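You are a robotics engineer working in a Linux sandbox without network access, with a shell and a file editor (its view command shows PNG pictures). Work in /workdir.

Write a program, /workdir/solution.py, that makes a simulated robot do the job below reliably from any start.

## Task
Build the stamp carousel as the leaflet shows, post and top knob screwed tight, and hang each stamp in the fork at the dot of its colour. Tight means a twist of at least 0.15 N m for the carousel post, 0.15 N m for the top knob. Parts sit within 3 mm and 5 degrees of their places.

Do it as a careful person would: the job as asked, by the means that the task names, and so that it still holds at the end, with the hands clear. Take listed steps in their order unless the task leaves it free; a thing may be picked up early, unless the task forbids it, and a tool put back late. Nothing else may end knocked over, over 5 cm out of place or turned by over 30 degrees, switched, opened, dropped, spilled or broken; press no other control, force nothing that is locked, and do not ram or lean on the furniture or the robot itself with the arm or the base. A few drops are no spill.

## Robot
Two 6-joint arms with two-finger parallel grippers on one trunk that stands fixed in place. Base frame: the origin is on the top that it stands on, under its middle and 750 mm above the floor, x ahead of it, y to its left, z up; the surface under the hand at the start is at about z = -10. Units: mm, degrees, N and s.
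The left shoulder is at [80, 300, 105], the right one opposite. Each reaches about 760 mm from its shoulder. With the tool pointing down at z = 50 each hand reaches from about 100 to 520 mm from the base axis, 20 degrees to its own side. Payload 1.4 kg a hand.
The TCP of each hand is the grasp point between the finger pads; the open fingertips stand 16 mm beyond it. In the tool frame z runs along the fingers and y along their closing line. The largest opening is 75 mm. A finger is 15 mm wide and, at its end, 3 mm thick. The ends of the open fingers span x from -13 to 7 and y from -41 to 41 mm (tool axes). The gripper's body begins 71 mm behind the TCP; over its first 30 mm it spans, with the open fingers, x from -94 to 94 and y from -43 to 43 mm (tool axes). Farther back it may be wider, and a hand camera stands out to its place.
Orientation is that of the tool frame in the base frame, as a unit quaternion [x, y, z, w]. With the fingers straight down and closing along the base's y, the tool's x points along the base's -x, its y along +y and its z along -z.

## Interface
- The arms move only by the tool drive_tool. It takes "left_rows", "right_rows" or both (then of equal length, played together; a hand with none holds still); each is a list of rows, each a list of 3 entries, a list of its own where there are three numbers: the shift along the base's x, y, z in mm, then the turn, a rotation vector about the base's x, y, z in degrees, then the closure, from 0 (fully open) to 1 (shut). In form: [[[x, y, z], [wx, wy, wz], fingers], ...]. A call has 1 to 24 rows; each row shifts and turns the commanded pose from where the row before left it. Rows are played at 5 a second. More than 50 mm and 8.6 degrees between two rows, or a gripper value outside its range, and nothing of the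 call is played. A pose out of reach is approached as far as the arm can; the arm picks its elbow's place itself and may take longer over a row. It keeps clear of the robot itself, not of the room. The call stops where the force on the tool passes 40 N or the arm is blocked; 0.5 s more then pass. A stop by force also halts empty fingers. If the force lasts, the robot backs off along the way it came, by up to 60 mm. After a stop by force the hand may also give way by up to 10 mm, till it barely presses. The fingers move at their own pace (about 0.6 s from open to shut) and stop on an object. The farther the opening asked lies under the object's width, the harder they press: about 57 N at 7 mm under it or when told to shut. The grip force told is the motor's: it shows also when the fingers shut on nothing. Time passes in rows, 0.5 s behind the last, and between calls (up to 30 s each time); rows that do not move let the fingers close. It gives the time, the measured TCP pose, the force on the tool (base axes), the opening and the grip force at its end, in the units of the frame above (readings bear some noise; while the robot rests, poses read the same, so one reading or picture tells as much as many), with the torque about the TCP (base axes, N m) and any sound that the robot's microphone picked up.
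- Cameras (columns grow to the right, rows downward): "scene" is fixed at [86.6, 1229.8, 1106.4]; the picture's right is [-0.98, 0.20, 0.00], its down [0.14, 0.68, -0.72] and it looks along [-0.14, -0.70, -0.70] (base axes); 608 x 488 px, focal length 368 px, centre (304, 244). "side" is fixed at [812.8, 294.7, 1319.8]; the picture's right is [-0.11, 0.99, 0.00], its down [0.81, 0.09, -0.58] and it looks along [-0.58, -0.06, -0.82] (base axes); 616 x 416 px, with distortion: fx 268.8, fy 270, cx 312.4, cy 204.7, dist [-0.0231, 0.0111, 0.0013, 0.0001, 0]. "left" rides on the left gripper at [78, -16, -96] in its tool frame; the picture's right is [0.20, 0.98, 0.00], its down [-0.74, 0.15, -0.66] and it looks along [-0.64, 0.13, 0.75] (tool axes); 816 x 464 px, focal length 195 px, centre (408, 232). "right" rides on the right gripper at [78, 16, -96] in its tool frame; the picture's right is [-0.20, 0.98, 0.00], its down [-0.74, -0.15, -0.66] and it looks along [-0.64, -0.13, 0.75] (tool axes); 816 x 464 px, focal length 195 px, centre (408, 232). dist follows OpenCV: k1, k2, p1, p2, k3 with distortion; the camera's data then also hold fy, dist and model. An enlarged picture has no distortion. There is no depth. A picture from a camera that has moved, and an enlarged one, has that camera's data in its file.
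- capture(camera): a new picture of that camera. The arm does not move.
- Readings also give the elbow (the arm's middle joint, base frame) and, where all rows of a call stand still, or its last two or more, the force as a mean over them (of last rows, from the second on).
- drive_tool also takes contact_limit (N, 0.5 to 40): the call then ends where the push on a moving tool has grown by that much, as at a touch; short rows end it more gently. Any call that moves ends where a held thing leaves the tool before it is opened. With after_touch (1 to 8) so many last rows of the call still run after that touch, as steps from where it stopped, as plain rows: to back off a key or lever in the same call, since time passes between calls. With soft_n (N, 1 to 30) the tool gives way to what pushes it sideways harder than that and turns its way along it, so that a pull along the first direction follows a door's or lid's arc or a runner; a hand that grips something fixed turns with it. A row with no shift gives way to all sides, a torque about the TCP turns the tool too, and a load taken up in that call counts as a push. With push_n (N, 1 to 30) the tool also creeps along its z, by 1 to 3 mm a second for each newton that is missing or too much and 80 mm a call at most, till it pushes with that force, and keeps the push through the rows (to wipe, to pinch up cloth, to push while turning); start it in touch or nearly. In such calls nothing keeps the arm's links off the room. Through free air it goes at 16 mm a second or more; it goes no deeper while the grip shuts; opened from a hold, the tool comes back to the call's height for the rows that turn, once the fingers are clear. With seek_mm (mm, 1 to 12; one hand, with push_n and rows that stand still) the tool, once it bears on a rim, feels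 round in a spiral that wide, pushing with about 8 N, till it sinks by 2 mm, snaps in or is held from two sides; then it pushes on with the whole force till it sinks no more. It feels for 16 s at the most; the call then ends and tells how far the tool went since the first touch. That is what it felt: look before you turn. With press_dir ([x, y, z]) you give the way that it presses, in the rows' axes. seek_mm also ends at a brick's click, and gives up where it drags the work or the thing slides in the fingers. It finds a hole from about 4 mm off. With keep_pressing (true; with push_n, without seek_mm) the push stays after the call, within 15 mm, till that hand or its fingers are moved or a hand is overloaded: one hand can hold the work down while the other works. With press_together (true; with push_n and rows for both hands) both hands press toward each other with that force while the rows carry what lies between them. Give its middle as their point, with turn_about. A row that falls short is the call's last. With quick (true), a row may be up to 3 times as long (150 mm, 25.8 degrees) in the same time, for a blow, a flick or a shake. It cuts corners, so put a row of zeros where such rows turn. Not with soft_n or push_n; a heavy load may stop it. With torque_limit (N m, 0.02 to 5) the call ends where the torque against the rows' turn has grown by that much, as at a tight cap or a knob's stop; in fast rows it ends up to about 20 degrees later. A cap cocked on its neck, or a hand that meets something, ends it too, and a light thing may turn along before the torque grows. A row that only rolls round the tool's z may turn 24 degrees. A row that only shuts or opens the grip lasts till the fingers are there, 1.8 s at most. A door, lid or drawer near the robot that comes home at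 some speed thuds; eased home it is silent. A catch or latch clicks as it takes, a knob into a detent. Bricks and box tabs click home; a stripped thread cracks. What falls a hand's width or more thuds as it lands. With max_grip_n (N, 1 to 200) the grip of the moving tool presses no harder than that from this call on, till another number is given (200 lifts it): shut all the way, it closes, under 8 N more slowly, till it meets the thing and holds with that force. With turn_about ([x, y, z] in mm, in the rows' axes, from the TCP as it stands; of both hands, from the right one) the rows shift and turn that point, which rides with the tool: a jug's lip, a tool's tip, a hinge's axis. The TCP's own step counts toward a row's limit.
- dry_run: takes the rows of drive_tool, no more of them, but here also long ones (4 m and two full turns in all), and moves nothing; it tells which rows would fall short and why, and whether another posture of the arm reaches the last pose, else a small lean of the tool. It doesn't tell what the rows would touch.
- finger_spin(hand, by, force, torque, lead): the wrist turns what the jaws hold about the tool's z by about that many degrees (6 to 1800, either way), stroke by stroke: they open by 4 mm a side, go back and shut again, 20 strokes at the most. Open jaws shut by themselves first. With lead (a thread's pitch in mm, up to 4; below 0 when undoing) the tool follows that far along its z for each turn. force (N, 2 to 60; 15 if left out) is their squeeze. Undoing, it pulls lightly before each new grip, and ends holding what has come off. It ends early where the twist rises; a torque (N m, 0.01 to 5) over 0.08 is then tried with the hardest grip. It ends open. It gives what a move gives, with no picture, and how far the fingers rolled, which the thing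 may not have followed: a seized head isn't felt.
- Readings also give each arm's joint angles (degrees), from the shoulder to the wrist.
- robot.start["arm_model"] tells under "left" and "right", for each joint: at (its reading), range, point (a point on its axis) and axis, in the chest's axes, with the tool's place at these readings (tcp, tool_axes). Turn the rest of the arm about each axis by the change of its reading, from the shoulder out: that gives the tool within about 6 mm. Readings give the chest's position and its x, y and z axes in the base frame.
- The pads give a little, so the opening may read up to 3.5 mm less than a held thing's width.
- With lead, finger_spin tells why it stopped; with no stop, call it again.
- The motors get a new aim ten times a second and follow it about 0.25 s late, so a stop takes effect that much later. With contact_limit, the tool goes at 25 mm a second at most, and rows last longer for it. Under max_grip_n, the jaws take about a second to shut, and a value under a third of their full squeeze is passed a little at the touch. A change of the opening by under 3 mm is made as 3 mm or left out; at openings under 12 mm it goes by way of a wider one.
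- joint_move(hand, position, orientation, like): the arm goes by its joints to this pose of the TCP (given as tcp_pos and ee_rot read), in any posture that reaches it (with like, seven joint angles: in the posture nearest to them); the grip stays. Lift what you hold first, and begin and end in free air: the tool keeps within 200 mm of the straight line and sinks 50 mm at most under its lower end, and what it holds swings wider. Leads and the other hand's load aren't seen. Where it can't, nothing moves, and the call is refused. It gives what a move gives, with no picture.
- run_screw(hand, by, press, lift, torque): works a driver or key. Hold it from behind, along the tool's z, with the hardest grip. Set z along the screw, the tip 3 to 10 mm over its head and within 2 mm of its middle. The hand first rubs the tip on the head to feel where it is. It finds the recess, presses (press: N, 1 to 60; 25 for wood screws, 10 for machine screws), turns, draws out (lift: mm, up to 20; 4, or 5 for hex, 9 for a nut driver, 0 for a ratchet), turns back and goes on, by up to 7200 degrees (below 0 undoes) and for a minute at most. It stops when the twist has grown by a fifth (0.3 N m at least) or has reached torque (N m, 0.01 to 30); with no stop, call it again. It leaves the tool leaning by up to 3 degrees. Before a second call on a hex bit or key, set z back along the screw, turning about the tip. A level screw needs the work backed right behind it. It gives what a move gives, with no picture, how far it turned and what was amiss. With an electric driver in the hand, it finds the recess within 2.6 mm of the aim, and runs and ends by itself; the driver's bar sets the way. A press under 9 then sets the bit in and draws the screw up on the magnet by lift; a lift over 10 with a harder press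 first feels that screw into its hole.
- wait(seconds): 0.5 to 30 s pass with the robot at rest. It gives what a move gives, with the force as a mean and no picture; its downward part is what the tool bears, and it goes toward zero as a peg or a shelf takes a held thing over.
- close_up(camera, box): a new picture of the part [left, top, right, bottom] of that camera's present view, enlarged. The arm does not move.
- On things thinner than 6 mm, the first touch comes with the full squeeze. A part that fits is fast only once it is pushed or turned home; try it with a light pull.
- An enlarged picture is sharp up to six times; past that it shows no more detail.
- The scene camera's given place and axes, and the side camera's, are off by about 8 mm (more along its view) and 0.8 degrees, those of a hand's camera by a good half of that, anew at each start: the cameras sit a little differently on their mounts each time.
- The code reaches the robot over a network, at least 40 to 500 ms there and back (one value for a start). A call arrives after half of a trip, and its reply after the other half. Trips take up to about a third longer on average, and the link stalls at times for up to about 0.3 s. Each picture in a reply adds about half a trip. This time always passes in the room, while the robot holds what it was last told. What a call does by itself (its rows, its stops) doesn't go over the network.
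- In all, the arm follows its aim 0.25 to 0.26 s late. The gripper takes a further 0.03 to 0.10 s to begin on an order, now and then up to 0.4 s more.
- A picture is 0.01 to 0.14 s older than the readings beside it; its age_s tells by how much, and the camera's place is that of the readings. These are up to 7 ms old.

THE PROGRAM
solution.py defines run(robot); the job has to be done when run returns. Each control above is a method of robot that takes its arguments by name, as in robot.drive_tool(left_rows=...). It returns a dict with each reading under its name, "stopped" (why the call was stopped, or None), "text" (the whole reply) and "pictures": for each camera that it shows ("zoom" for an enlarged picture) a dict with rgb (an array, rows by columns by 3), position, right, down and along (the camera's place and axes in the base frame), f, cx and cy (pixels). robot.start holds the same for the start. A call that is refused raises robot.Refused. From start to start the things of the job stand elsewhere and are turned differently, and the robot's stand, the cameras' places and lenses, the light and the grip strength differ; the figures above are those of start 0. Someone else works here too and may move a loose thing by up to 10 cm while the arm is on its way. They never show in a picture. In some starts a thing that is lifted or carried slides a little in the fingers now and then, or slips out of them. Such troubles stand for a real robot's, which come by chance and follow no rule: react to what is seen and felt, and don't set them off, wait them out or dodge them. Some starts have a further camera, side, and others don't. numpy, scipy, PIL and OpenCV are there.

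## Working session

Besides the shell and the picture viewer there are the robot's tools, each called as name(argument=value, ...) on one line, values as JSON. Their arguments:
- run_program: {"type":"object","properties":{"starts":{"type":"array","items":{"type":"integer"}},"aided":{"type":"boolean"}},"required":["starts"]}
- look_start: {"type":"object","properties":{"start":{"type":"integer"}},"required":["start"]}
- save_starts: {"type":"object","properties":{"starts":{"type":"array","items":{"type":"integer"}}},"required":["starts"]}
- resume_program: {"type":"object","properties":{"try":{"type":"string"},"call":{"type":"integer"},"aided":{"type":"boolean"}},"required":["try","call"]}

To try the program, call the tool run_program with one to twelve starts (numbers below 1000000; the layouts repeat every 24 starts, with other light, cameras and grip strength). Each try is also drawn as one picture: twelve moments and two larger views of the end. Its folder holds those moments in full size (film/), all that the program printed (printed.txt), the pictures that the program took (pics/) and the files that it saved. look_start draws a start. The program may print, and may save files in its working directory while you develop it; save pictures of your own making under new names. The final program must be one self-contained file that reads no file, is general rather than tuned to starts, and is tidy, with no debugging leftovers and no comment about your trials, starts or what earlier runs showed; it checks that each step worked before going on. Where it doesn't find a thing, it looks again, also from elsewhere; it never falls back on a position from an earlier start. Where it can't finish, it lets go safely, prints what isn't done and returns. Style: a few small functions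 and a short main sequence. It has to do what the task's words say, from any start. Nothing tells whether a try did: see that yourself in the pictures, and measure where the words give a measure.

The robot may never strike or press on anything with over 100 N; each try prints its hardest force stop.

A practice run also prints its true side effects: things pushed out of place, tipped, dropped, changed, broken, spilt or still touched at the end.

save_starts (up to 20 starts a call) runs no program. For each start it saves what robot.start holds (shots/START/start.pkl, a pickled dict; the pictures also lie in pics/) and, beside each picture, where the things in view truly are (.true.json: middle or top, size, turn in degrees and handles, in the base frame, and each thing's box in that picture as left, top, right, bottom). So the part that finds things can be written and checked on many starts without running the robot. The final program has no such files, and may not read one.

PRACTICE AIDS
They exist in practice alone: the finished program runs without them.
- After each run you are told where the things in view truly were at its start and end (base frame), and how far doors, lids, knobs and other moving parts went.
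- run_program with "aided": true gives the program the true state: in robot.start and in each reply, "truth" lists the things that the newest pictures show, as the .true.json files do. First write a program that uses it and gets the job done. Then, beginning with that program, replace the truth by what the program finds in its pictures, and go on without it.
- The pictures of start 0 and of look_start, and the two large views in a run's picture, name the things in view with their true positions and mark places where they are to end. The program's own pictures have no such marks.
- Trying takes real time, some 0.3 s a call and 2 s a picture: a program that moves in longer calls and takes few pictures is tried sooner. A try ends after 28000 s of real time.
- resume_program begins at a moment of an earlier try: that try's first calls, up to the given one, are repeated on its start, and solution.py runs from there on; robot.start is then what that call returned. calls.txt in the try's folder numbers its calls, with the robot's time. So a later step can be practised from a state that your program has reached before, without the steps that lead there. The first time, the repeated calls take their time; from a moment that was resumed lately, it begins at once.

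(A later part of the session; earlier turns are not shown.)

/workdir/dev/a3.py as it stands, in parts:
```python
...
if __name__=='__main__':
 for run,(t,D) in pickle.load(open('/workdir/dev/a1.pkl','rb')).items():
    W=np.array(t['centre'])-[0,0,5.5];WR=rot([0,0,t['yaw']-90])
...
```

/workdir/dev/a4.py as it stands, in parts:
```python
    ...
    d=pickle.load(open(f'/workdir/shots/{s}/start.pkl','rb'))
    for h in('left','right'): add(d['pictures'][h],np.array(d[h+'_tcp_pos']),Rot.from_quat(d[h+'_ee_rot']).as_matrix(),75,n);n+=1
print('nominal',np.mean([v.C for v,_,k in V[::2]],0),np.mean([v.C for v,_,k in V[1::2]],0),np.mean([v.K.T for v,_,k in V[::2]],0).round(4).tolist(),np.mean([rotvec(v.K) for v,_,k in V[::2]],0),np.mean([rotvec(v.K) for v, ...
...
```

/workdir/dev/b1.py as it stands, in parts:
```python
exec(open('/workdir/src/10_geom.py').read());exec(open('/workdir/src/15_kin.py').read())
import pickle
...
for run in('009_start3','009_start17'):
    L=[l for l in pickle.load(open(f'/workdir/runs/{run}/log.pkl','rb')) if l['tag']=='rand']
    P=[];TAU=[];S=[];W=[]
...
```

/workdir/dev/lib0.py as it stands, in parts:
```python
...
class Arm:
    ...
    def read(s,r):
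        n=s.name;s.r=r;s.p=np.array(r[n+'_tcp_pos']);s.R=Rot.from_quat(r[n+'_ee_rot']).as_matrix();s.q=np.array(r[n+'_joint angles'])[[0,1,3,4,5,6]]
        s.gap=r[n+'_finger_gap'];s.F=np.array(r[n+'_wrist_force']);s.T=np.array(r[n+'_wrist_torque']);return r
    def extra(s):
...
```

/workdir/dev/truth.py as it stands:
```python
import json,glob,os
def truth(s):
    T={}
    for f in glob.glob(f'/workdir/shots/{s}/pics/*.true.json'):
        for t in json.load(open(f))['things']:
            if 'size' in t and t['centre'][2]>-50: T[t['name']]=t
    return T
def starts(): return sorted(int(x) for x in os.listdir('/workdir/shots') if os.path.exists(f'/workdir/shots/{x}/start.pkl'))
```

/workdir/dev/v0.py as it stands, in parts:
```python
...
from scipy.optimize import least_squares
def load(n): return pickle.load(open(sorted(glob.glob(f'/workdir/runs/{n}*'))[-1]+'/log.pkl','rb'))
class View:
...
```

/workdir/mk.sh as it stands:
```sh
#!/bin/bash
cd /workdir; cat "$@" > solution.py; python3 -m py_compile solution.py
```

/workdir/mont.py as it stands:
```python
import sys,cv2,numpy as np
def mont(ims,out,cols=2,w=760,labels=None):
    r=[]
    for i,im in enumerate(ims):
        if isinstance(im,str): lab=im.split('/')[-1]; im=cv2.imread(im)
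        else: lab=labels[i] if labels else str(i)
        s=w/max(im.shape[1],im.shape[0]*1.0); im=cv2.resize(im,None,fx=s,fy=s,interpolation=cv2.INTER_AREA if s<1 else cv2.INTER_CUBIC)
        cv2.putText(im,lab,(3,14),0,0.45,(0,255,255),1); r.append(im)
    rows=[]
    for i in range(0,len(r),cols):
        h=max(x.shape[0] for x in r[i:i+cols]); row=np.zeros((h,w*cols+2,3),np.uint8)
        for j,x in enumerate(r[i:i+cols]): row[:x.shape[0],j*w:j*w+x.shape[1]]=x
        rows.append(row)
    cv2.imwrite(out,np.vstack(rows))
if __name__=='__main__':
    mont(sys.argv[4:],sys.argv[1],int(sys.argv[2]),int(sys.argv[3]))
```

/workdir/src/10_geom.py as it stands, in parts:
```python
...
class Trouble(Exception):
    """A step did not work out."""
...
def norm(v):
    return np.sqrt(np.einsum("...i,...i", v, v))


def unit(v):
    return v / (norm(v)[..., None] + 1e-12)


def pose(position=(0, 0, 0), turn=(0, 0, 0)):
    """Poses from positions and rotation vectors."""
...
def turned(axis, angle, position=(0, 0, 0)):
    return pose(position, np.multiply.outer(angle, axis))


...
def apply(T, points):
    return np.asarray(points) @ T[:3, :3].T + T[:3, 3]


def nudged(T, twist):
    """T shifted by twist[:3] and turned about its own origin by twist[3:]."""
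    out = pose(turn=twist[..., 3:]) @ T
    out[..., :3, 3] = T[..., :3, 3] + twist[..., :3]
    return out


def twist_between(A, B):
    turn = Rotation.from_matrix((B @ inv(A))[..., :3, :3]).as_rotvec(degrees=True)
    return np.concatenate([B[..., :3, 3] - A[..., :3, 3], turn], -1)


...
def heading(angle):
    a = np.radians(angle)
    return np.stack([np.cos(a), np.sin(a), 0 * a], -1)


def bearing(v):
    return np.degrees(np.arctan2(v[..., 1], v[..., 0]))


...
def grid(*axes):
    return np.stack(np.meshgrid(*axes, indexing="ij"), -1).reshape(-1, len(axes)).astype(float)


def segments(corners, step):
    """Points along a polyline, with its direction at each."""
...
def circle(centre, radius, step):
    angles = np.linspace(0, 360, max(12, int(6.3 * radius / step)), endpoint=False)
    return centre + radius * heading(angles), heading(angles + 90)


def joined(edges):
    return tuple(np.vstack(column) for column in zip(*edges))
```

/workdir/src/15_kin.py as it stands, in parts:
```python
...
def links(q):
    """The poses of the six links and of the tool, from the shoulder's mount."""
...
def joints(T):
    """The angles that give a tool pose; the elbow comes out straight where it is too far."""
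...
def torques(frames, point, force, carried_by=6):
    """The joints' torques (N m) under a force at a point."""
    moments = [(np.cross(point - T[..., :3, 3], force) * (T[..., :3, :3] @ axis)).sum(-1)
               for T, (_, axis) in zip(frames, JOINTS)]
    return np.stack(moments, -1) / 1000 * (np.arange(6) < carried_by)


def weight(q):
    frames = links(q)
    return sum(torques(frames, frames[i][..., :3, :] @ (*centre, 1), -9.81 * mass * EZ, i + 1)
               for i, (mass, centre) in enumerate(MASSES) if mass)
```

```bash
cd /workdir && cat > src/20_arm.py <<'E'
# ---------------------------------------------------------------- arms

# An arm's calibration, by rows: joint offsets, sag per N m, play, mount twist, camera twist.
USUAL = np.array([[0, 0, 0, -1, 0, 0], [0, .04, .06, .22, .85, 0], [.15, 0, 0, .1, .15, .3],
                  [0, 0, 5, 0, -.8, 0], [0, 0, 0, 0, 0, 0]])
SPREAD = np.array([[.7, .7, .7, 2.5, 2.5, 2.5], [0, .04, .08, .3, .5, 0], [.07, .03, .03, .07, .1, .2],
                   [3, 3, 6, .5, .5, .1], [4, 4, 4, .5, .5, .5]])
CAMERAS = {"left": pose((77.9, -16.6, -96.8), (-34.32, -27.94, 74.72)),
           "right": pose((78.7, 17.3, -96.9), (-29.5, -36.24, 96.83))}
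STIFFNESS = np.radians([80, 80, 80, 10, 10, 10])
WIDE_OPEN = 75


def friction(q):
    """How far each motor's aim must lead before the joint moves."""
    return [.38, .33, .33, .8, .83, .95] + abs(weight(q)) * [0, .12, .12, .9, .9, 0]


class Arm:
    """Moves an arm by its true joint angles, q, making up for its errors and its friction."""

    def __init__(self, robot, name):
        self.robot, self.name = robot, name
        self.nominal_mount = pose((60, 300 if name == "left" else -300, 105))
        self.calibration, self.play, self.load = USUAL.copy(), np.zeros(6), None
        self.motors = self.aim = self.reading(robot.start)
        self.gap = self.opening = robot.start[name + "_finger_gap"]
        self.aim_known = False

    @property
    def mount(self):
        return nudged(self.nominal_mount, self.calibration[3])

    @property
    def camera(self):
        return nudged(CAMERAS[self.name], self.calibration[4])

    @property
    def q(self):
        return self.motors + self.error(self.motors, self.play)

    @property
    def tool(self):
        return self.tool_at(self.motors, self.play)

    def error(self, motors, play):
        offset, sag, backlash = self.calibration[:3]
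        return offset + sag * weight(motors) - backlash * play

    def tool_at(self, motors, play):
        return self.mount @ links(motors + self.error(motors, play))[-1]

    def solve(self, T):
        return joints(inv(self.mount) @ T)

    def slack(self, q):
        return slack(q - self.calibration[0])

    def reading(self, reply):
        turn = Rotation.from_quat(reply[self.name + "_ee_rot"]).as_rotvec(degrees=True)
        return joints(inv(self.nominal_mount) @ pose(reply[self.name + "_tcp_pos"], turn))

    def take(self, reply):
        motors = self.reading(reply)
        self.play = np.clip(self.play + 4 * np.sign(self.aim - motors) * abs(motors - self.motors), -1, 1)
        self.motors, self.gap = motors, reply[self.name + "_finger_gap"]
        if self.load:
            self.load.T = self.tool @ self.load.in_hand

    def reset_aim(self):
        """Makes the commanded pose known again by setting it to where the arm is."""
        self.aim, self.aim_known = np.clip(self.motors, LOWEST - 1, HIGHEST + 1), True
        T = self.nominal_mount @ links(self.aim)[-1]
        like = self.robot.wait(seconds=.5)[self.name + "_joint angles"]
        self.take(self.robot.joint_move(hand=self.name, position=T[:3, 3].tolist(), like=like,
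                                        orientation=Rotation.from_matrix(T[:3, :3]).as_quat().tolist()))

    def drive(self, aims, pace=1., **options):
        """Plays motor aims as evenly paced rows. Gives the reason of a stop, if any."""
        if not self.aim_known:
            self.reset_aim()
        aims = resampled(np.vstack([self.aim, aims]), 8 * len(aims))
        T = links(aims)[-1]
        steps = twist_between(T[:-1], T[1:])
        way = np.r_[0, np.cumsum(np.maximum(norm(steps[:, :3]) / 45, norm(steps[:, 3:]) / 8) + 1e-6)]
        aims = resampled(aims, int(way[-1] / pace) + 1, way)
        T = links(aims)[-1]
        closure = float(np.clip(1 - self.opening / WIDE_OPEN, 0, 1))
        rows = [[s[:3].tolist(), s[3:].tolist(), closure] for s in twist_between(T[:-1], T[1:]).round(5)]
        for first in range(0, len(rows), 24):
            reply = self.robot.drive_tool(**{self.name + "_rows": rows[first:first + 24]}, **options)
            self.aim = aims[:first + 25][-1]
            self.take(reply)
            if reply["stopped"]:
                self.aim, self.aim_known = self.motors, False
                return reply["stopped"]

    def follow(self, path, pace=1., press=0., **options):
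        """Moves through joint angles, bearing down with a force in N."""
        sense = np.tanh(np.diff(np.vstack([self.q, path]), axis=0) * len(path) / .3)
        frames = links(path)
        bearing_down = torques(frames, frames[-1][:, :3, 3], -press * EZ) / STIFFNESS
        return self.drive(path - self.error(path, sense) + .9 * sense * friction(path) + bearing_down,
                          pace, **options)

    def line(self, goal, pace=.25, **options):
        start = self.tool
        path = self.solve(nudged(start, np.outer(np.linspace(0, 1, 13)[1:], twist_between(start, goal))))
        if self.slack(path).min() < -1.5:
            raise Trouble("out of reach")
        if stop := self.follow(path, pace, **options):
            raise Trouble(stop)

    def settle(self, goal, tolerance=.6, tries=8):
        """Creeps the joints onto a nearby pose. Gives the shift that remains."""
        q = self.solve(goal)
        band, fine = friction(q), tolerance * np.array([.08, .08, .1, .12, .16, .5])
        for _ in range(tries):
            miss = twist_between(self.tool, goal)
            if norm(miss[:3] * [1, 1, .6]) < tolerance and norm(miss[3:]) < 1.2 * tolerance:
                break
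            short, lead = q - self.q, self.aim - self.motors
            push = np.sign(short) * np.clip(np.sign(short) * lead, .75 * band, 1.5 * band)
            if stop := self.drive([np.where(abs(short) > fine, self.motors + short + push, self.aim)]):
                raise Trouble(stop)
        return goal[:3, 3] - self.tool[:3, 3]

    def grip(self, opening, force=200):
        self.opening = opening
        self.drive([self.aim], max_grip_n=force)


def resampled(path, steps, way=None):
    way = np.arange(len(path)) if way is None else way
    return np.stack([np.interp(np.linspace(0, way[-1], steps + 1), way, column) for column in path.T], -1)


E
cat > src/25_parts.py <<'E'
# ---------------------------------------------------------------- shapes

class Body:
    """A solid with a pose T. Subclasses give its bounds, edges and distance."""
    T = None

    def hides(self, points, eye):
        start = apply(inv(self.T), points)
        ray = unit(apply(inv(self.T), eye) - start) + 1e-9
        walls = (self.bounds[:, None] - start) / ray
        near, far = walls.min(0).max(1).clip(0), walls.max(0).min(1)
        crossing = far > near
        depths = np.linspace(near[crossing], far[crossing], 40)
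        crossing[crossing] = self.holds(start[crossing] + depths[..., None] * ray[crossing]).any(0)
        return crossing

    def holds(self, points):
        return self.distance(points) < -.15


class Box(Body):
    def __init__(self, low, high, T=None):
        self.bounds, self.T = np.array([low, high], float), T

    def distance(self, points):
        beyond = np.maximum(self.bounds[0] - points, points - self.bounds[1])
        return norm(beyond.clip(0)) + beyond.max(-1).clip(max=0)

    def edges(self, eye, step):
        corners = grid(*self.bounds.T)
        return [segments(corners[[i, i | bit]], step) for i in range(8) for bit in (1, 2, 4) if not i & bit]


class Part(Body):
    """A turned part: a profile of (radius, height), a bore, and where it is pinched."""

    def __init__(self, name, profile, bore=0, pinch=0):
        self.name, self.profile, self.bore, self.pinch = name, np.array(profile, float), bore, pinch
        self.radius, self.height = self.profile.max(0)
        self.width = 2 * np.interp(pinch, *self.profile.T[::-1])
        self.bounds = np.array([[-self.radius, -self.radius, 0], [self.radius, self.radius, self.height]])
        self.bands = [(a, b) for a, b in zip(self.profile, self.profile[1:]) if b[1] - a[1] > 3]
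        self.in_hand = None

    def distance(self, points):
        out, up = norm(points[..., :2]), points[..., 2]
        beyond = [(out - max(a[0], b[0]), np.maximum(a[1] - up, up - b[1])) for a, b in self.bands]
        return np.min([np.hypot(r.clip(0), z.clip(0)) + np.maximum(r, z).clip(max=0) for r, z in beyond], 0)

    def holds(self, points):
        out, up = norm(points[..., :2]), points[..., 2]
        wall = np.minimum(*(np.interp(up + d, *self.profile.T[::-1], 0, 0) for d in (-.15, .15)))
        return (out < wall - .15) & (out >= 1.04 * self.bore)

    def edges(self, eye, step):
        rims = [p for p in self.profile if p[0]] + [(self.bore, z) for z in (0, self.height) if self.bore]
        found = [circle(z * EZ, r, step) for r, z in rims]
        for (r0, z0), (r1, z1) in self.bands:
            facing = (r0 + (r1 - r0) * (eye[2] - z0) / (z1 - z0)) / (norm(eye[:2]) + 1e-9)
            if r1 and abs(facing) < 1:
                for side in heading(bearing(eye) + np.degrees(np.arccos(facing)) * np.array([-1, 1])):
                    found.append(segments([r0 * side + z0 * EZ, r1 * side + z1 * EZ], step))
        return found


class Stamp(Part):
    block = Box((-20, -11, 3), (20, 11, 19))

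    def __init__(self, colour):
        super().__init__(colour + " stamp", [(7, 19), (4.5, 22), (4.5, 43), (11.5, 43), (11.5, 55), (0, 60)], pinch=50)
        self.colour, self.radius = colour, 23
        self.bounds[:, 0] = -20, 20

    def distance(self, points):
        return np.minimum(super().distance(points), self.block.distance(points))

    def holds(self, points):
        return super().holds(points) | self.block.holds(points)

    def edges(self, eye, step):
        return super().edges(eye, step) + self.block.edges(eye, step)


class Wheel(Part):
    """Fork k points along 45 k degrees; COLOURS lists the dots in that order."""
    PLATE, DOT_RING, SLOT_END, SLOT_HALF = 4, 43, 62.8, 5.28

    def __init__(self):
        super().__init__("wheel", [(88.7, 0), (88.7, 4), (13.95, 4), (13.95, 18.85)], bore=4.2, pinch=13)

    def holds(self, points):
        across = heading((bearing(points) + 22.5) % 45 - 22.5) * norm(points[..., :2])[..., None]
        return super().holds(points) & ((across[..., 0] < self.SLOT_END) | (abs(across[..., 1]) > self.SLOT_HALF))

    def edges(self, eye, step):
        top = self.PLATE * EZ
        found = [circle(self.height * EZ, r, step) for r in (self.bore, self.width / 2)]
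        for out, side in zip(heading(45 * np.arange(8)), self.SLOT_HALF * heading(45 * np.arange(8) + 90)):
            found.append(circle(top + self.DOT_RING * out, 7.9, step))
            slot = [80 * out + side, self.SLOT_END * out + side, self.SLOT_END * out - side, 80 * out - side]
            found.append(segments(top + np.array(slot), step))
        return found


E
cat > src/30_view.py <<'E'
# ---------------------------------------------------------------- pictures

# Cuts through a finger, in the tool's frame: z, back x, front x, thickness.
FINGER = np.array([(16, -5.7, 5.7, 2.8), (-10.8, -30, 5.8, 7.6), (-22, -42, 6, 12.1), (-64, -94, 7, 31)])


def hand_blocks(gap):
    """Convex point sets that cover the hand as its own camera sees it."""
    blocks = [grid((-100, 9), (-52, 52), (-60, -120))]
    for side in (-1, 1):
        cuts = [grid((back - m, front + m), side * (gap / 2 + np.array([-m, thick + m])), [z + m])
                for (z, back, front, thick), m in zip(FINGER, (.6, .8, 1.2, 2.5))]
        blocks += [np.vstack(pair) for pair in zip(cuts, cuts[1:])]
    return blocks


def sample(image, uv):
    """The image's values at pixel positions; zero outside it."""
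    flat = np.clip(uv, -9, 3e4).reshape(-1, 2).astype(np.float32)
    out = cv2.remap(image, np.resize(flat, (len(flat) // 512 + 1, 512, 2)), None, cv2.INTER_LINEAR)
    return out.reshape((-1,) + image.shape[2:])[:len(flat)].reshape(uv.shape[:-1] + image.shape[2:])


class View:
    """A new picture from a hand's camera, enlarged to a span in mm round a point if one is given."""

    def __init__(self, arm, point=None, span=None):
        if point is None:
            picture = arm.robot.capture(camera=arm.name)["pictures"][arm.name]
        else:
            picture = arm.robot.close_up(camera=arm.name, box=self.box(arm, point, span))["pictures"]["zoom"]
        self.f, self.centre = picture["f"], np.array([picture["cx"], picture["cy"]]) - .5
        self.arm, self.state, self.gap = arm, (arm.motors, arm.play), arm.gap
        self.image = cv2.GaussianBlur(picture["rgb"].astype(np.float32), (0, 0), 1.0)
        self.locate()

    @staticmethod
    def box(arm, point, span):
        whole = arm.robot.start["pictures"][arm.name]
        size, v = np.array(whole["rgb"].shape[1::-1]), apply(inv(arm.tool @ arm.camera), point)
        depth = max(v[2], 1)
        half = size / 2 * np.clip(whole["f"] * span * norm(v) / depth ** 2 / size[1], 1 / 6, 1)
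        middle = np.clip(whole["f"] * v[:2] / depth + (whole["cx"], whole["cy"]), half, size - half)
        return np.r_[middle - half, middle + half].round().astype(int).tolist()

    def locate(self):
        """Places the camera by the arm's present calibration, and masks the hand."""
        self.tool = self.arm.tool_at(*self.state)
        self.T = self.tool @ self.arm.camera
        self.eye = self.T[:3, 3]
        self.free = np.pad(np.ones(np.array(self.image.shape[:2]) - 6, np.uint8), 3)
        for block in hand_blocks(self.gap):
            outline = self.project(apply(self.tool, block)).clip(-3e4, 3e4).astype(np.int32)
            cv2.fillConvexPoly(self.free, cv2.convexHull(outline), 0)

    def project(self, points):
        v = (points - self.eye) @ self.T[:3, :3]
        return self.centre + self.f * v[..., :2] / np.maximum(v[..., 2:], .01)

    def scale(self, point):
        """Pixels to the millimetre at a point."""
        return self.f / max((point - self.eye) @ self.T[:3, 2], 30)

    def shows(self, points, bodies=()):
        shown = sample(self.free, self.project(points)) > 0
        for body in bodies:
            shown[shown] = ~body.hides(points[shown], self.eye)
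        return shown

    def edges(self, body, others=()):
        """The points of a body's edges that should be in sight, with their directions."""
        step = max(6 / self.scale(body.T[:3, 3]), norm(body.bounds[1] - body.bounds[0]) / 120)
        points, along = joined(body.edges(apply(inv(body.T), self.eye), step))
        points, along = apply(body.T, points), along @ body.T[:3, :3].T
        shown = self.shows(points, {body, *others})
        return points[shown], along[shown]

    def trace(self, points, along):
        """Where edge points fall in the picture, and their normals there."""
        uv = self.project(points)
        return uv, unit(self.project(points + .1 * along) - uv)[:, ::-1] * [1, -1]

    def match(self, points, along, origin, reach):
        """Seeks each point's edge within reach (pixels) along its normal.

        Gives the offsets, how clear each edge is, and how the offsets answer to a twist about origin."""
        uv, normal = self.trace(points, along)
        k = np.arange(-reach - 1, reach + 1.01, .5)
        line, aside = uv[:, None] + k[:, None] * normal[:, None], normal[:, None, ::-1] * [1, -1]
        colour = sum(sample(self.image, line + a * aside) for a in (-2, 0, 2)) / 3
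        slope = norm(colour[:, 2:] - colour[:, :-2]) / (colour.mean((1, 2))[:, None] + 25)
        a, b, c = slope[:, :-2], slope[:, 1:-1], slope[:, 2:]
        merit = b * (b >= a) * (b >= c) * np.exp(-(k[2:-2] / reach) ** 2) * sample(self.free, line[:, 2:-2])
        best = np.arange(len(uv)), merit.argmax(1)
        a, b, c = a[best], b[best], c[best]
        offset = k[2:-2][best[1]] + .5 * np.clip(.5 * (a - c) / (a - 2 * b + c - 1e-9), -1, 1)
        pull = 10 * np.stack([((self.project(points + .1 * axis) - uv) * normal).sum(1) for axis in AXES], 1)
        return (offset, np.clip(b / .03, 0, 1) ** 2 * (merit[best] > 0),
                np.c_[pull, np.radians(np.cross(points - origin, pull))])


def robust_step(matches, sofar, spread):
    """The twist that best meets the matched edges, and their information on it."""
    offset, clear, slope, noise = (np.concatenate(column) for column in zip(*matches))
    step, prior = np.zeros(6), np.diag(1 / np.square(spread, dtype=float))
    for widen in (3, 2, 1.5, 1, 1):
        trust = clear / noise ** 2 / (1 + ((offset - slope @ step) / (widen * noise)) ** 2) / 6
        information = slope.T * trust @ slope
        step = np.linalg.solve(information + prior, slope.T @ (trust * offset) - prior @ sofar)
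    met = (abs(offset - slope @ step) < 1.5 * noise) * clear
    return step, information, met.sum() / (len(met) + 8)


def fit(bodies, views, spread, others=(), reach=3.):
    """Moves the bodies, as one, onto their edges in the views.

    Gives the share of the edges that were met, and the information on the first body's pose."""
    start = bodies[0].T
    within = [inv(start) @ body.T for body in bodies]
    for mm in np.r_[np.geomspace(reach, .5, 5), .5]:
        T, matches = bodies[0].T, []
        for view in views:
            pixels = np.clip(mm * view.scale(T[:3, 3]), 2, 30)
            points, along = joined([view.edges(body, [*bodies, *others]) for body in bodies])
            matches.append((*view.match(points, along, T[:3, 3], pixels), np.full(len(points), pixels / 4)))
        step, information, share = robust_step(matches, twist_between(start, T), spread)
        for body, place in zip(bodies, within):
            body.T = nudged(T, step) @ place
    return share, information


E
cat > dev/off.py <<'E'
import sys,glob,pickle,os,json,time
sys.path.insert(0,'/workdir');sys.path.insert(0,'/workdir/dev')
for f in sorted(glob.glob('/workdir/src/*.py')): exec(compile(open(f).read(),f,'exec'))
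from mont import mont
np.set_printoptions(precision=2,suppress=True,linewidth=220)
def oldlog(n): return pickle.load(open(sorted(glob.glob(f'/workdir/runs/{n}*'))[-1]+'/log.pkl','rb'))
class Fake:
    def __init__(s,l):
        n=l['cam'];s.l=l;s.start={n+'_tcp_pos':l['p'],n+'_ee_rot':Rotation.from_matrix(l['R']).as_quat(),n+'_finger_gap':l['gap']}
    def capture(s,camera): return {'pictures':{camera:s.l}}
def oldview(l): return View(Arm(Fake(l),l['cam']))
def draw(v,bodies=(),others=(),mask=True,im=None,col=(0,255,0)):
    im=(255*(v.image[:,:,::-1]/255)**.75).astype(np.uint8).copy() if im is None else im
    if mask: im[cv2.morphologyEx(v.free,cv2.MORPH_GRADIENT,np.ones((2,2),np.uint8))>0]=(255,0,255)
    for b in bodies:
        for u in v.project(v.edges(b,[*bodies,*others])[0]): cv2.circle(im,tuple((u*16).astype(int)),14,col,-1,cv2.LINE_AA,4)
    return im
E
cat > dev/b2.py <<'E'
from off import *
L=oldlog('008');print([(i,l['tag'],l['cam'],l['gap']) for i,l in enumerate(L)])
L4=oldlog('004');L7=oldlog('007_start25')
V=[oldview(l) for l in [L[12],L[13],[l for l in L4 if l['cam']=='left' and l['f']<200][2],L7[-1]]]
mont([draw(v) for v in V],'/workdir/pics/m.png',2,816)
E
cd dev && python3 b2.py
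```

```text
[(0, 'g0', 'right', 75.0), (1, 'f0', 'right', 75.0), (2, 'g-45', 'right', 75.0), (3, 'g-100', 'right', 75.0), (4, 'f-100', 'right', 75.0), (5, 'g-100', 'right', 75.0), (6, 'f-100', 'right', 75.0), (7, 'g45', 'right', 75.0), (8, 'g80', 'right', 75.0), (9, 'f80', 'right', 75.0), (10, 'g80', 'right', 75.0), (11, 'f80', 'right', 75.0), (12, 'own', 'left', 75.0), (13, 'own', 'left', 53.0), (14, 'own', 'left', 30.0), (15, 'own', 'left', 11.0), (16, 'own', 'left', 0.0)]
```

View /workdir/pics/m.png

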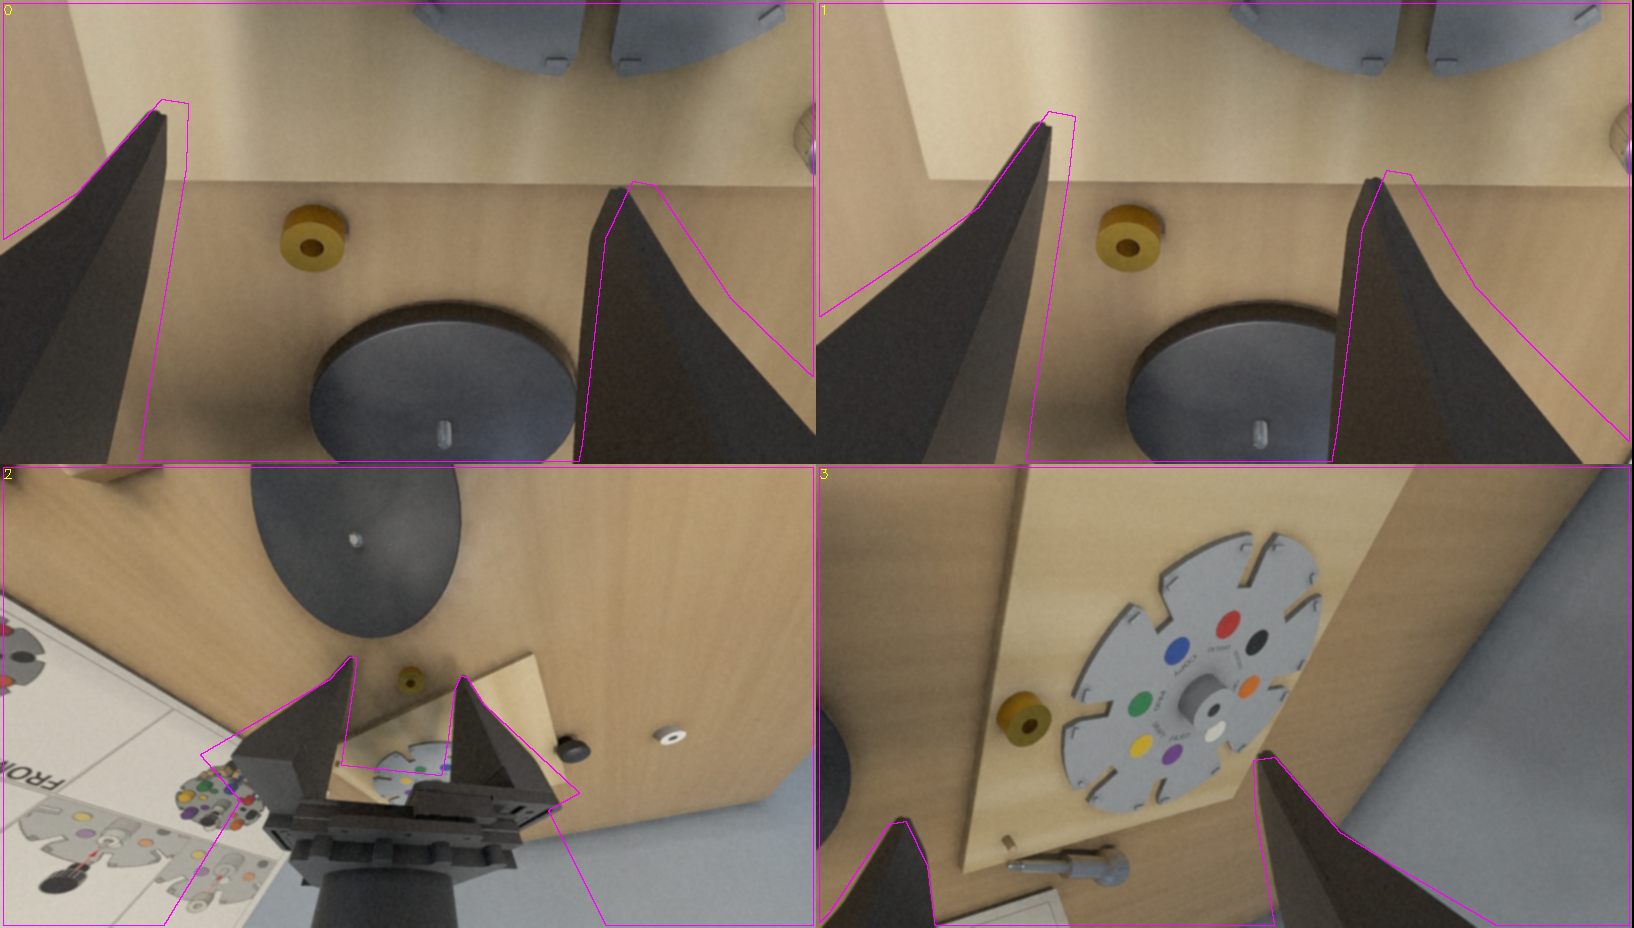

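```bash
cd /workdir && sed -i 's/blocks = \[grid((-100, 9), (-52, 52), (-60, -120))\]/blocks = [grid((-100, 7), (-50, 50), (-67, -120))]/' src/30_view.py && cat > dev/rec.py <<'E'


# ================================================================ practice harness
import pickle as _pk, time as _time, traceback as _tb, os as _os
np.set_printoptions(precision=2, suppress=True, linewidth=250)
cv2.setNumThreads(1)
def log(*a):
    with open('log.txt', 'a') as f: print(f'[{_R.n} {_R.clock:.0f}s cpu{_time.process_time():.0f}]', *a, file=f)
class Rec:
    def __init__(s, robot):
        s.robot, s.start, s.Refused, s.n, s.clock, s.truth = robot, robot.start, robot.Refused, 0, robot.start['clock'], {}
        s.keep('start', {}, s.start)
    def keep(s, name, kw, r):
        s.clock = r.get('clock', s.clock); s.last = r
        for t in r.get('truth') or []:
            if 'centre' in t and t['centre'][2] > -50: s.truth[t['name']] = t
        slim = dict(r); slim['pictures'] = {k: {a: b for a, b in p.items() if a != 'rgb'} for k, p in (r.get('pictures') or {}).items()}
        with open('rec.pkl', 'ab') as f: _pk.dump((s.n, name, kw, slim), f)
        extra = [l for l in r['text'].split('\n') if l and not l.startswith(('left_', 'right_', 'chest', 'clock', 'left joints allow', 'right joints allow'))]
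        if extra and name not in ('capture', 'close_up', 'start'): log('TEXT', name, ' | '.join(extra)[:400])
    def __getattr__(s, name):
        def call(**kw):
            s.n += 1
            r = getattr(s.robot, name)(**kw); s.keep(name, kw, r); return r
        return call
def harness(main):
    def run(robot):
        global _R
        _R = Rec(robot)
        try: main(_R)
        except Exception: log(_tb.format_exc()); print(_tb.format_exc()[-300:])
        log('END')
    return run
def draw(v, bodies=(), others=()):
    im = (255 * (v.image[:, :, ::-1] / 255) ** .75).astype(np.uint8).copy()
    im[cv2.morphologyEx(v.free, cv2.MORPH_GRADIENT, np.ones((2, 2), np.uint8)) > 0] = (255, 0, 255)
    for b in bodies:
        for u in v.project(v.edges(b, [*bodies, *others])[0]): cv2.circle(im, tuple((u * 16).astype(int)), 14, (0, 255, 0), -1, cv2.LINE_AA, 4)
    return im
E
cat > dev/b3.py <<'E'
from off import *
L=oldlog('004');l=[l for l in L if l['cam']=='left' and l['f']<200][0]
S=np.array([(0,0,-10,84,0,-40),(-8,5,0,80,15,-100),(-25,8,-4,84,-12,0),(-35,-5,-15,82,0,100),(-40,5,0,84,15,-70),(-55,5,-5,80,-15,45),(-65,0,0,84,10,110),(-62,0,-20,84,-10,-105)],float)
P=grid(np.arange(800,-200,-5),np.arange(750,-550,-5),[0]);ims=[];tot=0
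for q in S:
    v=oldview(l);v.state=(q,q*0);v.locate()
    u=v.project(P);a=v.project(P+EX)-u;b=v.project(P+EY)-u;res=np.sqrt(abs(a[:,0]*b[:,1]-a[:,1]*b[:,0]))*v.shows(P)
    print(q,v.eye,v.tool[:3,3]);tot=tot+(res>.4);ims.append(res)
def show(x):
    im=cv2.applyColorMap((np.clip(x,0,1)*255).astype(np.uint8).reshape(200,260),cv2.COLORMAP_JET)
    from truth import truth
    for s in range(23):
        for n,t in truth(s).items():
            if t['size'][0]<100: cv2.circle(im,(int((750-t['centre'][1])/5),int((800-t['centre'][0])/5)),0,(255,255,255),-1)
    return im
mont([show(x) for x in ims+[tot/6]],'/workdir/pics/m.png',3,400)
E
cd dev && python3 b3.py
```

```text
[  0.   0. -10.  84.   0. -40.] [271.02 208.98 315.47] [346.44 271.85 237.53]
[  -8.    5.    0.   80.   15. -100.] [388.74 157.28 246.51] [380.73 255.78 169.39]
[-25.   8.  -4.  84. -12.   0.] [217.98 191.58 270.2 ] [292.09 153.57 176.52]
[-35.  -5. -15.  82.   0. 100.] [356.8  239.42 391.52] [351.89 146.38 307.66]
[-40.   5.   0.  84.  15. -70.] [203.44  49.86 238.3 ] [279.36 119.03 166.44]
[-55.   5.  -5.  80. -15.  45.] [229.74 148.95 257.59] [222.22  44.62 188.5 ]
[-65.   0.   0.  84.  10. 110.] [304.61  77.68 316.99] [251.21  50.7  206.83]
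[ -62.    0.  -20.   84.  -10. -105.] [100.92 -48.61 423.73] [156.74 -37.01 312.09]
```

View /workdir/pics/m.png

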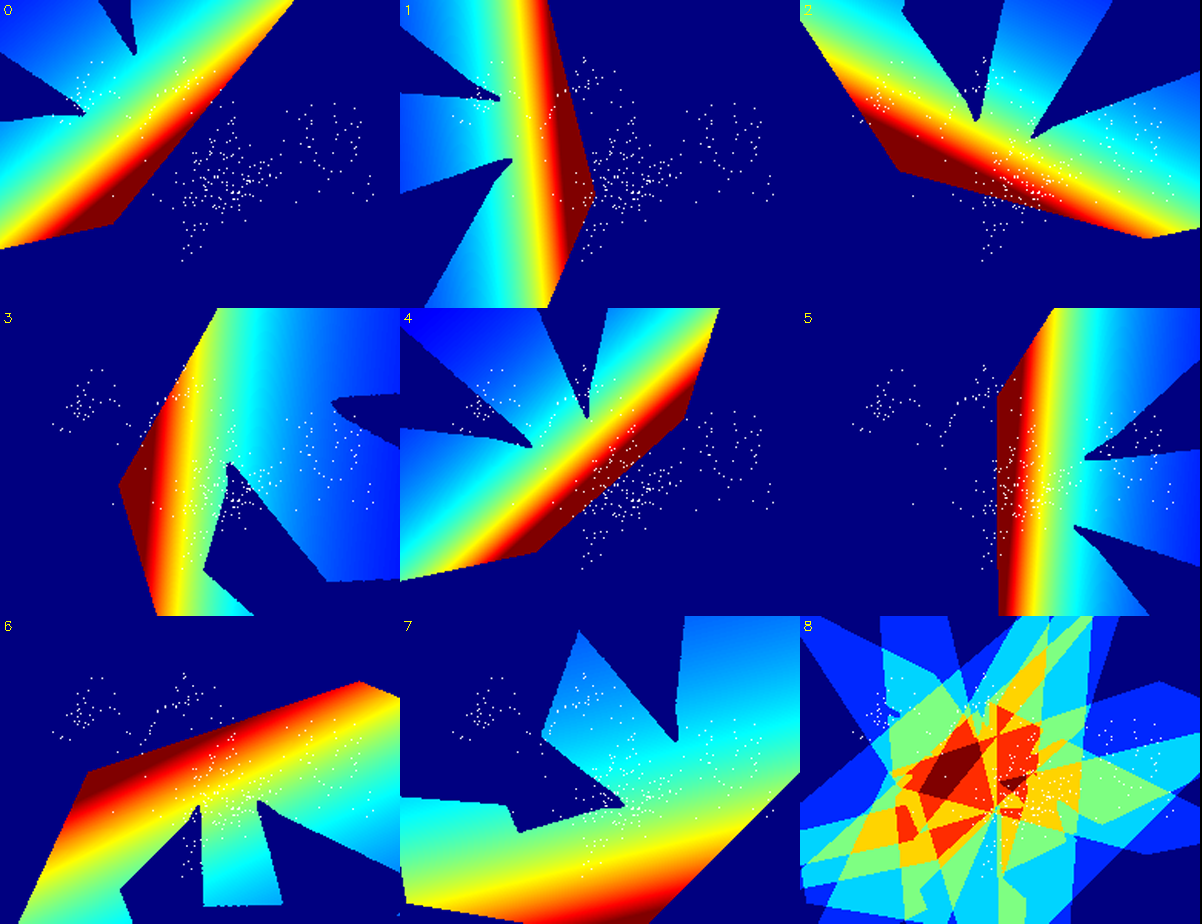

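```bash
cd /workdir && cat > dev/b4.py <<'E'
from off import *
L=oldlog('004');l=[l for l in L if l['cam']=='left' and l['f']<200][0]
rng=np.random.default_rng(0);v=oldview(l);arm=v.arm
H=np.array([(88,-16,-107),(0,41,16),(0,-41,16),(-90,65,-62),(-90,-65,-62),(6,68,-62),(6,-68,-62)])
Q=[]
while len(Q)<900:
    q=np.round(rng.uniform([-75,-10,-30,55,-30,-110],[5,25,25,87,30,110])/5)*5;T=arm.tool_at(q,0*q);P=apply(T,H)
    if P[:,1].max()<360 and norm(P[:,:2]).min()>125 and P[:,2].min()>140 and norm(P[:,:2]-[60,300]).max()<385:Q.append(q)
from truth import truth
P=grid(np.arange(-80,700,25),np.arange(-200,650,25),[10]);r=norm(P[:,:2]-[60,300])
D=np.array([t['centre'][:2] for s in range(23) for t in truth(s).values() if t['size'][0]<200])
P=P[(r>100)&(r<600)&(norm(P[:,None,:2]-D).min(1)<90)]
LM=[pose((560,310,12)),pose((350,160,14)),pose((340,130,12)),pose((340,-120,14))]
def Jcam(q,cam=True):
    J=[];f=lambda:arm.tool_at(q,0*q)@(arm.camera if cam else np.eye(4));T=f()
    for i in range(30):
        arm.calibration=USUAL+SPREAD*(np.arange(30)==i).reshape(5,6)*.01;J.append(twist_between(T,f())*100)
    arm.calibration=USUAL.copy();return T,np.array(J).T
C=[];I=[]
for q in Q:
    v.state=(q,q*0);v.locate();u=v.project(P);a=v.project(P+EX)-u;b=v.project(P+EY)-u
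    res=np.sqrt(abs(a[:,0]*b[:,1]-a[:,1]*b[:,0]))*v.shows(P)*v.shows(P+45*EZ);C.append(np.clip((res-.25)/.35,0,1))
    T,J=Jcam(q);In=np.zeros((2,36,36))
    for k,M in enumerate(LM):
        if v.shows(circle(M[:3,3],55,20)[0]).mean()<.85:continue
        d=M[:3,3]-v.eye;A=np.zeros((6,36));A[:3,:30]=J[:3]+np.cross(np.radians(J[3:].T),d).T;A[3:,:30]=J[3:];A[[0,1,5],30+3*(k%2)+np.arange(3)]=-1
        s=norm(d)/300;A/=np.array([.8*s,.8*s,.8*s,.25,.25,.2 if k%2==0 else 1e3])[:,None]*(1+.5*(k%2));In[k//2]+=A.T@A
    I.append(In)
C=np.array(C);I=np.array(I)
W=np.vstack([Jcam(arm.solve(pose((*p,z))@turned(EZ,y)@turned(EY,180-t)),False)[1]*np.array([1,1,1,3,3,1])[:,None] for p,z,y,t in[((350,160),60,-25,0),((350,160),120,40,10),((350,160),110,-100,0),((150,0),60,-70,0),((560,310),25,0,25),((450,550),20,30,10),((0,120),60,-60,0),((340,-120),110,-55,30)]])
W[:,[18,19,23]]=0
I0=np.diag(np.r_[np.ones(24),[30,30,30,1,1,1],np.zeros(6)+1e-4])
def cost(S):
    e=[np.sqrt(np.trace(W@inv(I0+I[S,k].sum(0))[:30,:30]@W.T)/8) for k in(0,1)];c=np.exp(-.8*C[S].sum(0)).mean()
    return .3*e[0]+.7*e[1]+8*c,e,c
for n in(8,10):
    S=list(range(n))
    for it in range(3):
        for j in range(n):S[j]=min(range(len(Q)),key=lambda i:cost(S[:j]+[i]+S[j+1:])[0])
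    print(cost(S),np.percentile(C[S].sum(0),[1,5,25,50]));S.sort(key=lambda i:Q[i][5])
    for i in S:print(tuple(Q[i].astype(int).tolist()),arm.tool_at(Q[i],0)[:3,3])
E
cd dev && time python3 b4.py
```

```text
(np.float64(5.79809831429565), [np.float64(5.218044263080857), np.float64(5.155791992966268)], np.float64(0.07795383003687578)) [1.42 1.97 2.84 3.71]
(5, 0, 10, 75, -30, -100) [367.23 206.58 197.09]
(-20, 0, 10, 70, -30, -100) [314.61  79.24 199.3 ]
(-35, 0, 0, 85, -25, -45) [211.86  73.22 219.93]
(-60, 10, -5, 85, 10, 0) [221.25  76.49 169.89]
(-10, -10, 0, 85, 5, 15) [288.46 285.47 231.75]
(0, 5, -5, 85, -20, 20) [329.66 257.74 196.01]
(-25, 0, 15, 80, 25, 70) [323.75 294.79 164.07]
(-60, 10, 5, 85, 30, 70) [297.38 123.83 172.44]
(np.float64(5.475748283624118), [np.float64(5.180852931990581), np.float64(5.116230144195457)], np.float64(0.04251641288626547)) [1.96 2.37 3.59 4.65]
(-20, -10, 20, 75, -25, -110) [268.17 109.95 182.11]
(5, 0, 10, 75, -30, -100) [367.23 206.58 197.09]
(-20, 0, 10, 70, -30, -100) [314.61  79.24 199.3 ]
(-35, 0, 0, 85, -25, -45) [211.86  73.22 219.93]
(-50, -10, 5, 80, 20, -25) [242.03 141.98 213.06]
(-60, -5, 5, 85, 5, -15) [173.6  107.47 189.01]
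(-20, 0, -5, 75, 0, 5) [344.61 199.94 216.34]
(-10, -10, 15, 80, -10, 15) [258.31 247.19 166.58]
(-60, 10, 5, 85, 30, 70) [297.38 123.83 172.44]
(-25, 0, 10, 75, 25, 85) [366.73 277.09 186.34]
real	0m33.480s
user	0m33.586s
sys	0m0.088s
```

```bash
cd /workdir && wc -l src/*.py dev/rec.py dev/off.py
cat > dev/f1.py <<'E'

LOOKOUTS = np.array([(0, 5, -5, 85, -20, 20), (5, 0, 10, 75, -30, -100), (-20, -10, 20, 75, -25, -110), (-35, 0, 0, 85, -25, -45),
  (-50, -10, 5, 80, 20, -25), (-60, -5, 5, 85, 5, -15), (-60, 10, 5, 85, 30, 70), (-25, 0, 10, 75, 25, 85), (-10, -10, 15, 80, -10, 15)], float)
@harness
def run(robot):
    for name in ('left', 'right'):
        arm = Arm(robot, name)
        if name == 'right' and robot.truth['carousel foot']['centre'][1] > 30: break
        for i, q in enumerate(LOOKOUTS * ([1] * 6 if name == 'left' else [-1, 1, 1, 1, -1, -1])):
            arm.opening = 75
            arm.follow(np.linspace(arm.q, q, 9)[1:])
            log(name, 'miss', arm.q - q, 'lead', arm.aim - arm.motors, 'band', friction(q))
            v = View(arm)
            if i in (0, 4): View(arm, apply(arm.tool, (0, 0, 2)), 62)
            for n, span in (('stamp wheel', 230), ('carousel foot', 170)):
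                if n in robot.truth:
                    c = np.array(robot.truth[n]['centre']) + [0, 0, 5]
                    if v.shows(circle(c, 55, 20)[0]).mean() > .7: View(arm, c, span)
        arm.follow(np.linspace(arm.q, (0, -15, 15, 60, 0, 0), 9)[1:])
E
./mk.sh src/*.py dev/rec.py dev/f1.py
```

```text
  114 src/10_geom.py
   56 src/15_kin.py
  137 src/20_arm.py
  104 src/25_parts.py
  131 src/30_view.py
   39 dev/rec.py
   17 dev/off.py
  598 total
```

run_program(starts=[0,1,20], aided=true)

```text
start 0: the program ran to its end; ended at 36 s after 34 calls; force stops 0; side effects: none; picture: runs/011_start0/film.png
truly, at the start (base frame, mm): carousel foot middle [300.0, 230.0, 4.0], turned -134.0 degrees; brass collar middle [396.0, 276.0, -4.0], turned 67.0 degrees; red urgent stamp middle [132.0, -27.0, 26.0], turned -108.0 degrees; blue copy stamp middle [209.0, 176.0, 20.0], turned 16.0 degrees; green paid stamp middle [147.0, -95.0, 1.0], turned 121.0 degrees; yellow draft stamp middle [145.0, 152.0, 28.0], turned -140.0 degrees; purple filed stamp middle [126.0, 57.0, 28.0], turned -140.0 degrees; white sent stamp middle [284.0, 25.0, 28.0], turned -124.0 degrees; orange void stamp middle [73.0, 77.0, 28.0], turned -80.0 degrees; black checked stamp middle [280.0, 99.0, 20.0], turned -71.0 degrees; stamp wheel middle [558.0, 337.0, 8.0], turned -140.0 degrees; nylon spacer middle [423.0, 578.0, -5.0], turned -167.0 degrees; carousel post middle [517.0, 150.0, -1.0], turned 77.0 degrees; top knob middle [455.0, 474.0, 3.0], turned 128.0 degrees; carousel parts board middle [527.0, 346.0, 0.0], turned -140.0 degrees; carousel leaflet middle [522.0, -26.0, 123.0], turned -140.0 degrees
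truly, at the end (base frame, mm): carousel foot middle [300.0, 230.0, 4.0], turned -134.0 degrees; brass collar middle [396.0, 276.0, -4.0], turned 67.0 degrees; red urgent stamp middle [132.0, -27.0, 26.0], turned -108.0 degrees; blue copy stamp middle [209.0, 176.0, 20.0], turned 16.0 degrees; green paid stamp middle [147.0, -95.0, 1.0], turned 121.0 degrees; yellow draft stamp middle [145.0, 152.0, 28.0], turned -140.0 degrees; purple filed stamp middle [126.0, 57.0, 28.0], turned -140.0 degrees; white sent stamp middle [284.0, 25.0, 28.0], turned -124.0 degrees; orange void stamp middle [73.0, 77.0, 28.0], turned -80.0 degrees; black checked stamp middle [280.0, 99.0, 20.0], turned -71.0 degrees; stamp wheel middle [558.0, 337.0, 8.0], turned -140.0 degrees; nylon spacer middle [423.0, 578.0, -5.0], turned -167.0 degrees; carousel post middle [517.0, 150.0, -1.0], turned 77.0 degrees; top knob middle [455.0, 474.0, 3.0], turned 128.0 degrees; carousel parts board middle [527.0, 346.0, 0.0], turned -140.0 degrees; carousel leaflet middle [522.0, -26.0, 123.0], turned -140.0 degrees

start 1: the program ran to its end; ended at 65 s after 71 calls; force stops 0; side effects: none; picture: runs/011_start1/film.png
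truly, at the start (base frame, mm): carousel foot middle [357.0, -140.0, 11.0], turned -115.0 degrees; brass collar middle [341.0, 1.0, 10.0], turned -71.0 degrees; red urgent stamp middle [336.0, -393.0, 35.0], turned -90.0 degrees; blue copy stamp middle [325.0, -250.0, 27.0], turned -171.0 degrees; green paid stamp middle [396.0, -393.0, 35.0], turned -90.0 degrees; yellow draft stamp middle [216.0, -316.0, 35.0], turned -90.0 degrees; purple filed stamp middle [276.0, -393.0, 35.0], turned -90.0 degrees; white sent stamp middle [410.0, -262.0, 27.0], turned -18.0 degrees; orange void stamp middle [226.0, -454.0, 27.0], turned -13.0 degrees; black checked stamp middle [347.0, -342.0, 35.0], turned 19.0 degrees; stamp wheel middle [344.0, 118.0, 14.0], turned -90.0 degrees; nylon spacer middle [70.0, 120.0, 1.0], turned -112.0 degrees; carousel post middle [470.0, 61.0, 8.0], turned -21.0 degrees; top knob middle [122.0, 187.0, 9.0], turned -3.0 degrees; stamp board middle [306.0, -355.0, 1.0], turned -90.0 degrees; carousel parts board middle [318.0, 100.0, 6.0], turned -90.0 degrees
truly, at the end (base frame, mm): carousel foot middle [357.0, -140.0, 11.0], turned -115.0 degrees; brass collar middle [341.0, 1.0, 10.0], turned -71.0 degrees; red urgent stamp middle [336.0, -393.0, 35.0], turned -90.0 degrees; blue copy stamp middle [325.0, -250.0, 27.0], turned -171.0 degrees; green paid stamp middle [396.0, -393.0, 35.0], turned -90.0 degrees; yellow draft stamp middle [216.0, -316.0, 35.0], turned -90.0 degrees; purple filed stamp middle [276.0, -393.0, 35.0], turned -90.0 degrees; white sent stamp middle [410.0, -262.0, 27.0], turned -18.0 degrees; orange void stamp middle [226.0, -454.0, 27.0], turned -13.0 degrees; black checked stamp middle [347.0, -342.0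, 35.0], turned 19.0 degrees; stamp wheel middle [344.0, 118.0, 14.0], turned -90.0 degrees; nylon spacer middle [70.0, 120.0, 1.0], turned -112.0 degrees; carousel post middle [470.0, 61.0, 8.0], turned -21.0 degrees; top knob middle [122.0, 187.0, 9.0], turned -3.0 degrees; stamp board middle [306.0, -355.0, 1.0], turned -90.0 degrees; carousel parts board middle [318.0, 100.0, 6.0], turned -90.0 degrees

start 20: the program ran to its end; ended at 34 s after 34 calls; force stops 0; side effects: none; picture: runs/011_start20/film.png
truly, at the start (base frame, mm): carousel foot middle [304.0, 177.0, 9.0], turned 140.0 degrees; brass collar middle [384.0, 295.0, 8.0], turned 73.0 degrees; red urgent stamp middle [163.0, -37.0, 33.0], turned -10.0 degrees; blue copy stamp middle [182.0, 78.0, 33.0], turned -137.0 degrees; green paid stamp middle [207.0, -62.0, 33.0], turned -137.0 degrees; yellow draft stamp middle [141.0, 122.0, 33.0], turned -137.0 degrees; purple filed stamp middle [85.0, -45.0, 6.0], turned -21.0 degrees; white sent stamp middle [298.0, 24.0, 31.0], turned -172.0 degrees; orange void stamp middle [-46.0, 160.0, 25.0], turned -24.0 degrees; black checked stamp middle [250.0, 117.0, 11.0], turned -12.0 degrees; stamp wheel middle [536.0, 307.0, 12.0], turned -136.0 degrees; nylon spacer middle [457.0, 509.0, 0.0], turned -118.0 degrees; carousel post middle [518.0, 170.0, 54.0], turned -136.0 degrees; top knob middle [503.0, 447.0, 15.0], turned -127.0 degrees; carousel parts board middle [505.0, 313.0, 4.0], turned -136.0 degrees; carousel leaflet middle [531.0, -29.0, 127.0], turned -139.0 degrees
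truly, at the end (base frame, mm): carousel foot middle [304.0, 177.0, 9.0], turned 140.0 degrees; brass collar middle [384.0, 295.0, 8.0], turned 73.0 degrees; red urgent stamp middle [163.0, -37.0, 33.0], turned -10.0 degrees; blue copy stamp middle [182.0, 78.0, 33.0], turned -137.0 degrees; green paid stamp middle [207.0, -62.0, 33.0], turned -137.0 degrees; yellow draft stamp middle [141.0, 122.0, 33.0], turned -137.0 degrees; purple filed stamp middle [85.0, -45.0, 6.0], turned -21.0 degrees; white sent stamp middle [298.0, 24.0, 31.0], turned -172.0 degrees; orange void stamp middle [-46.0, 160.0, 25.0], turned -24.0 degrees; black checked stamp middle [250.0, 117.0, 11.0], turned -12.0 degrees; stamp wheel middle [536.0, 307.0, 12.0], turned -136.0 degrees; nylon spacer middle [457.0, 509.0, 0.0], turned -118.0 degrees; carousel post middle [518.0, 170.0, 54.0], turned -136.0 degrees; top knob middle [503.0, 447.0, 15.0], turned -127.0 degrees; carousel parts board middle [505.0, 313.0, 4.0], turned -136.0 degrees; carousel leaflet middle [531.0, -29.0, 127.0], turned -139.0 degrees
```

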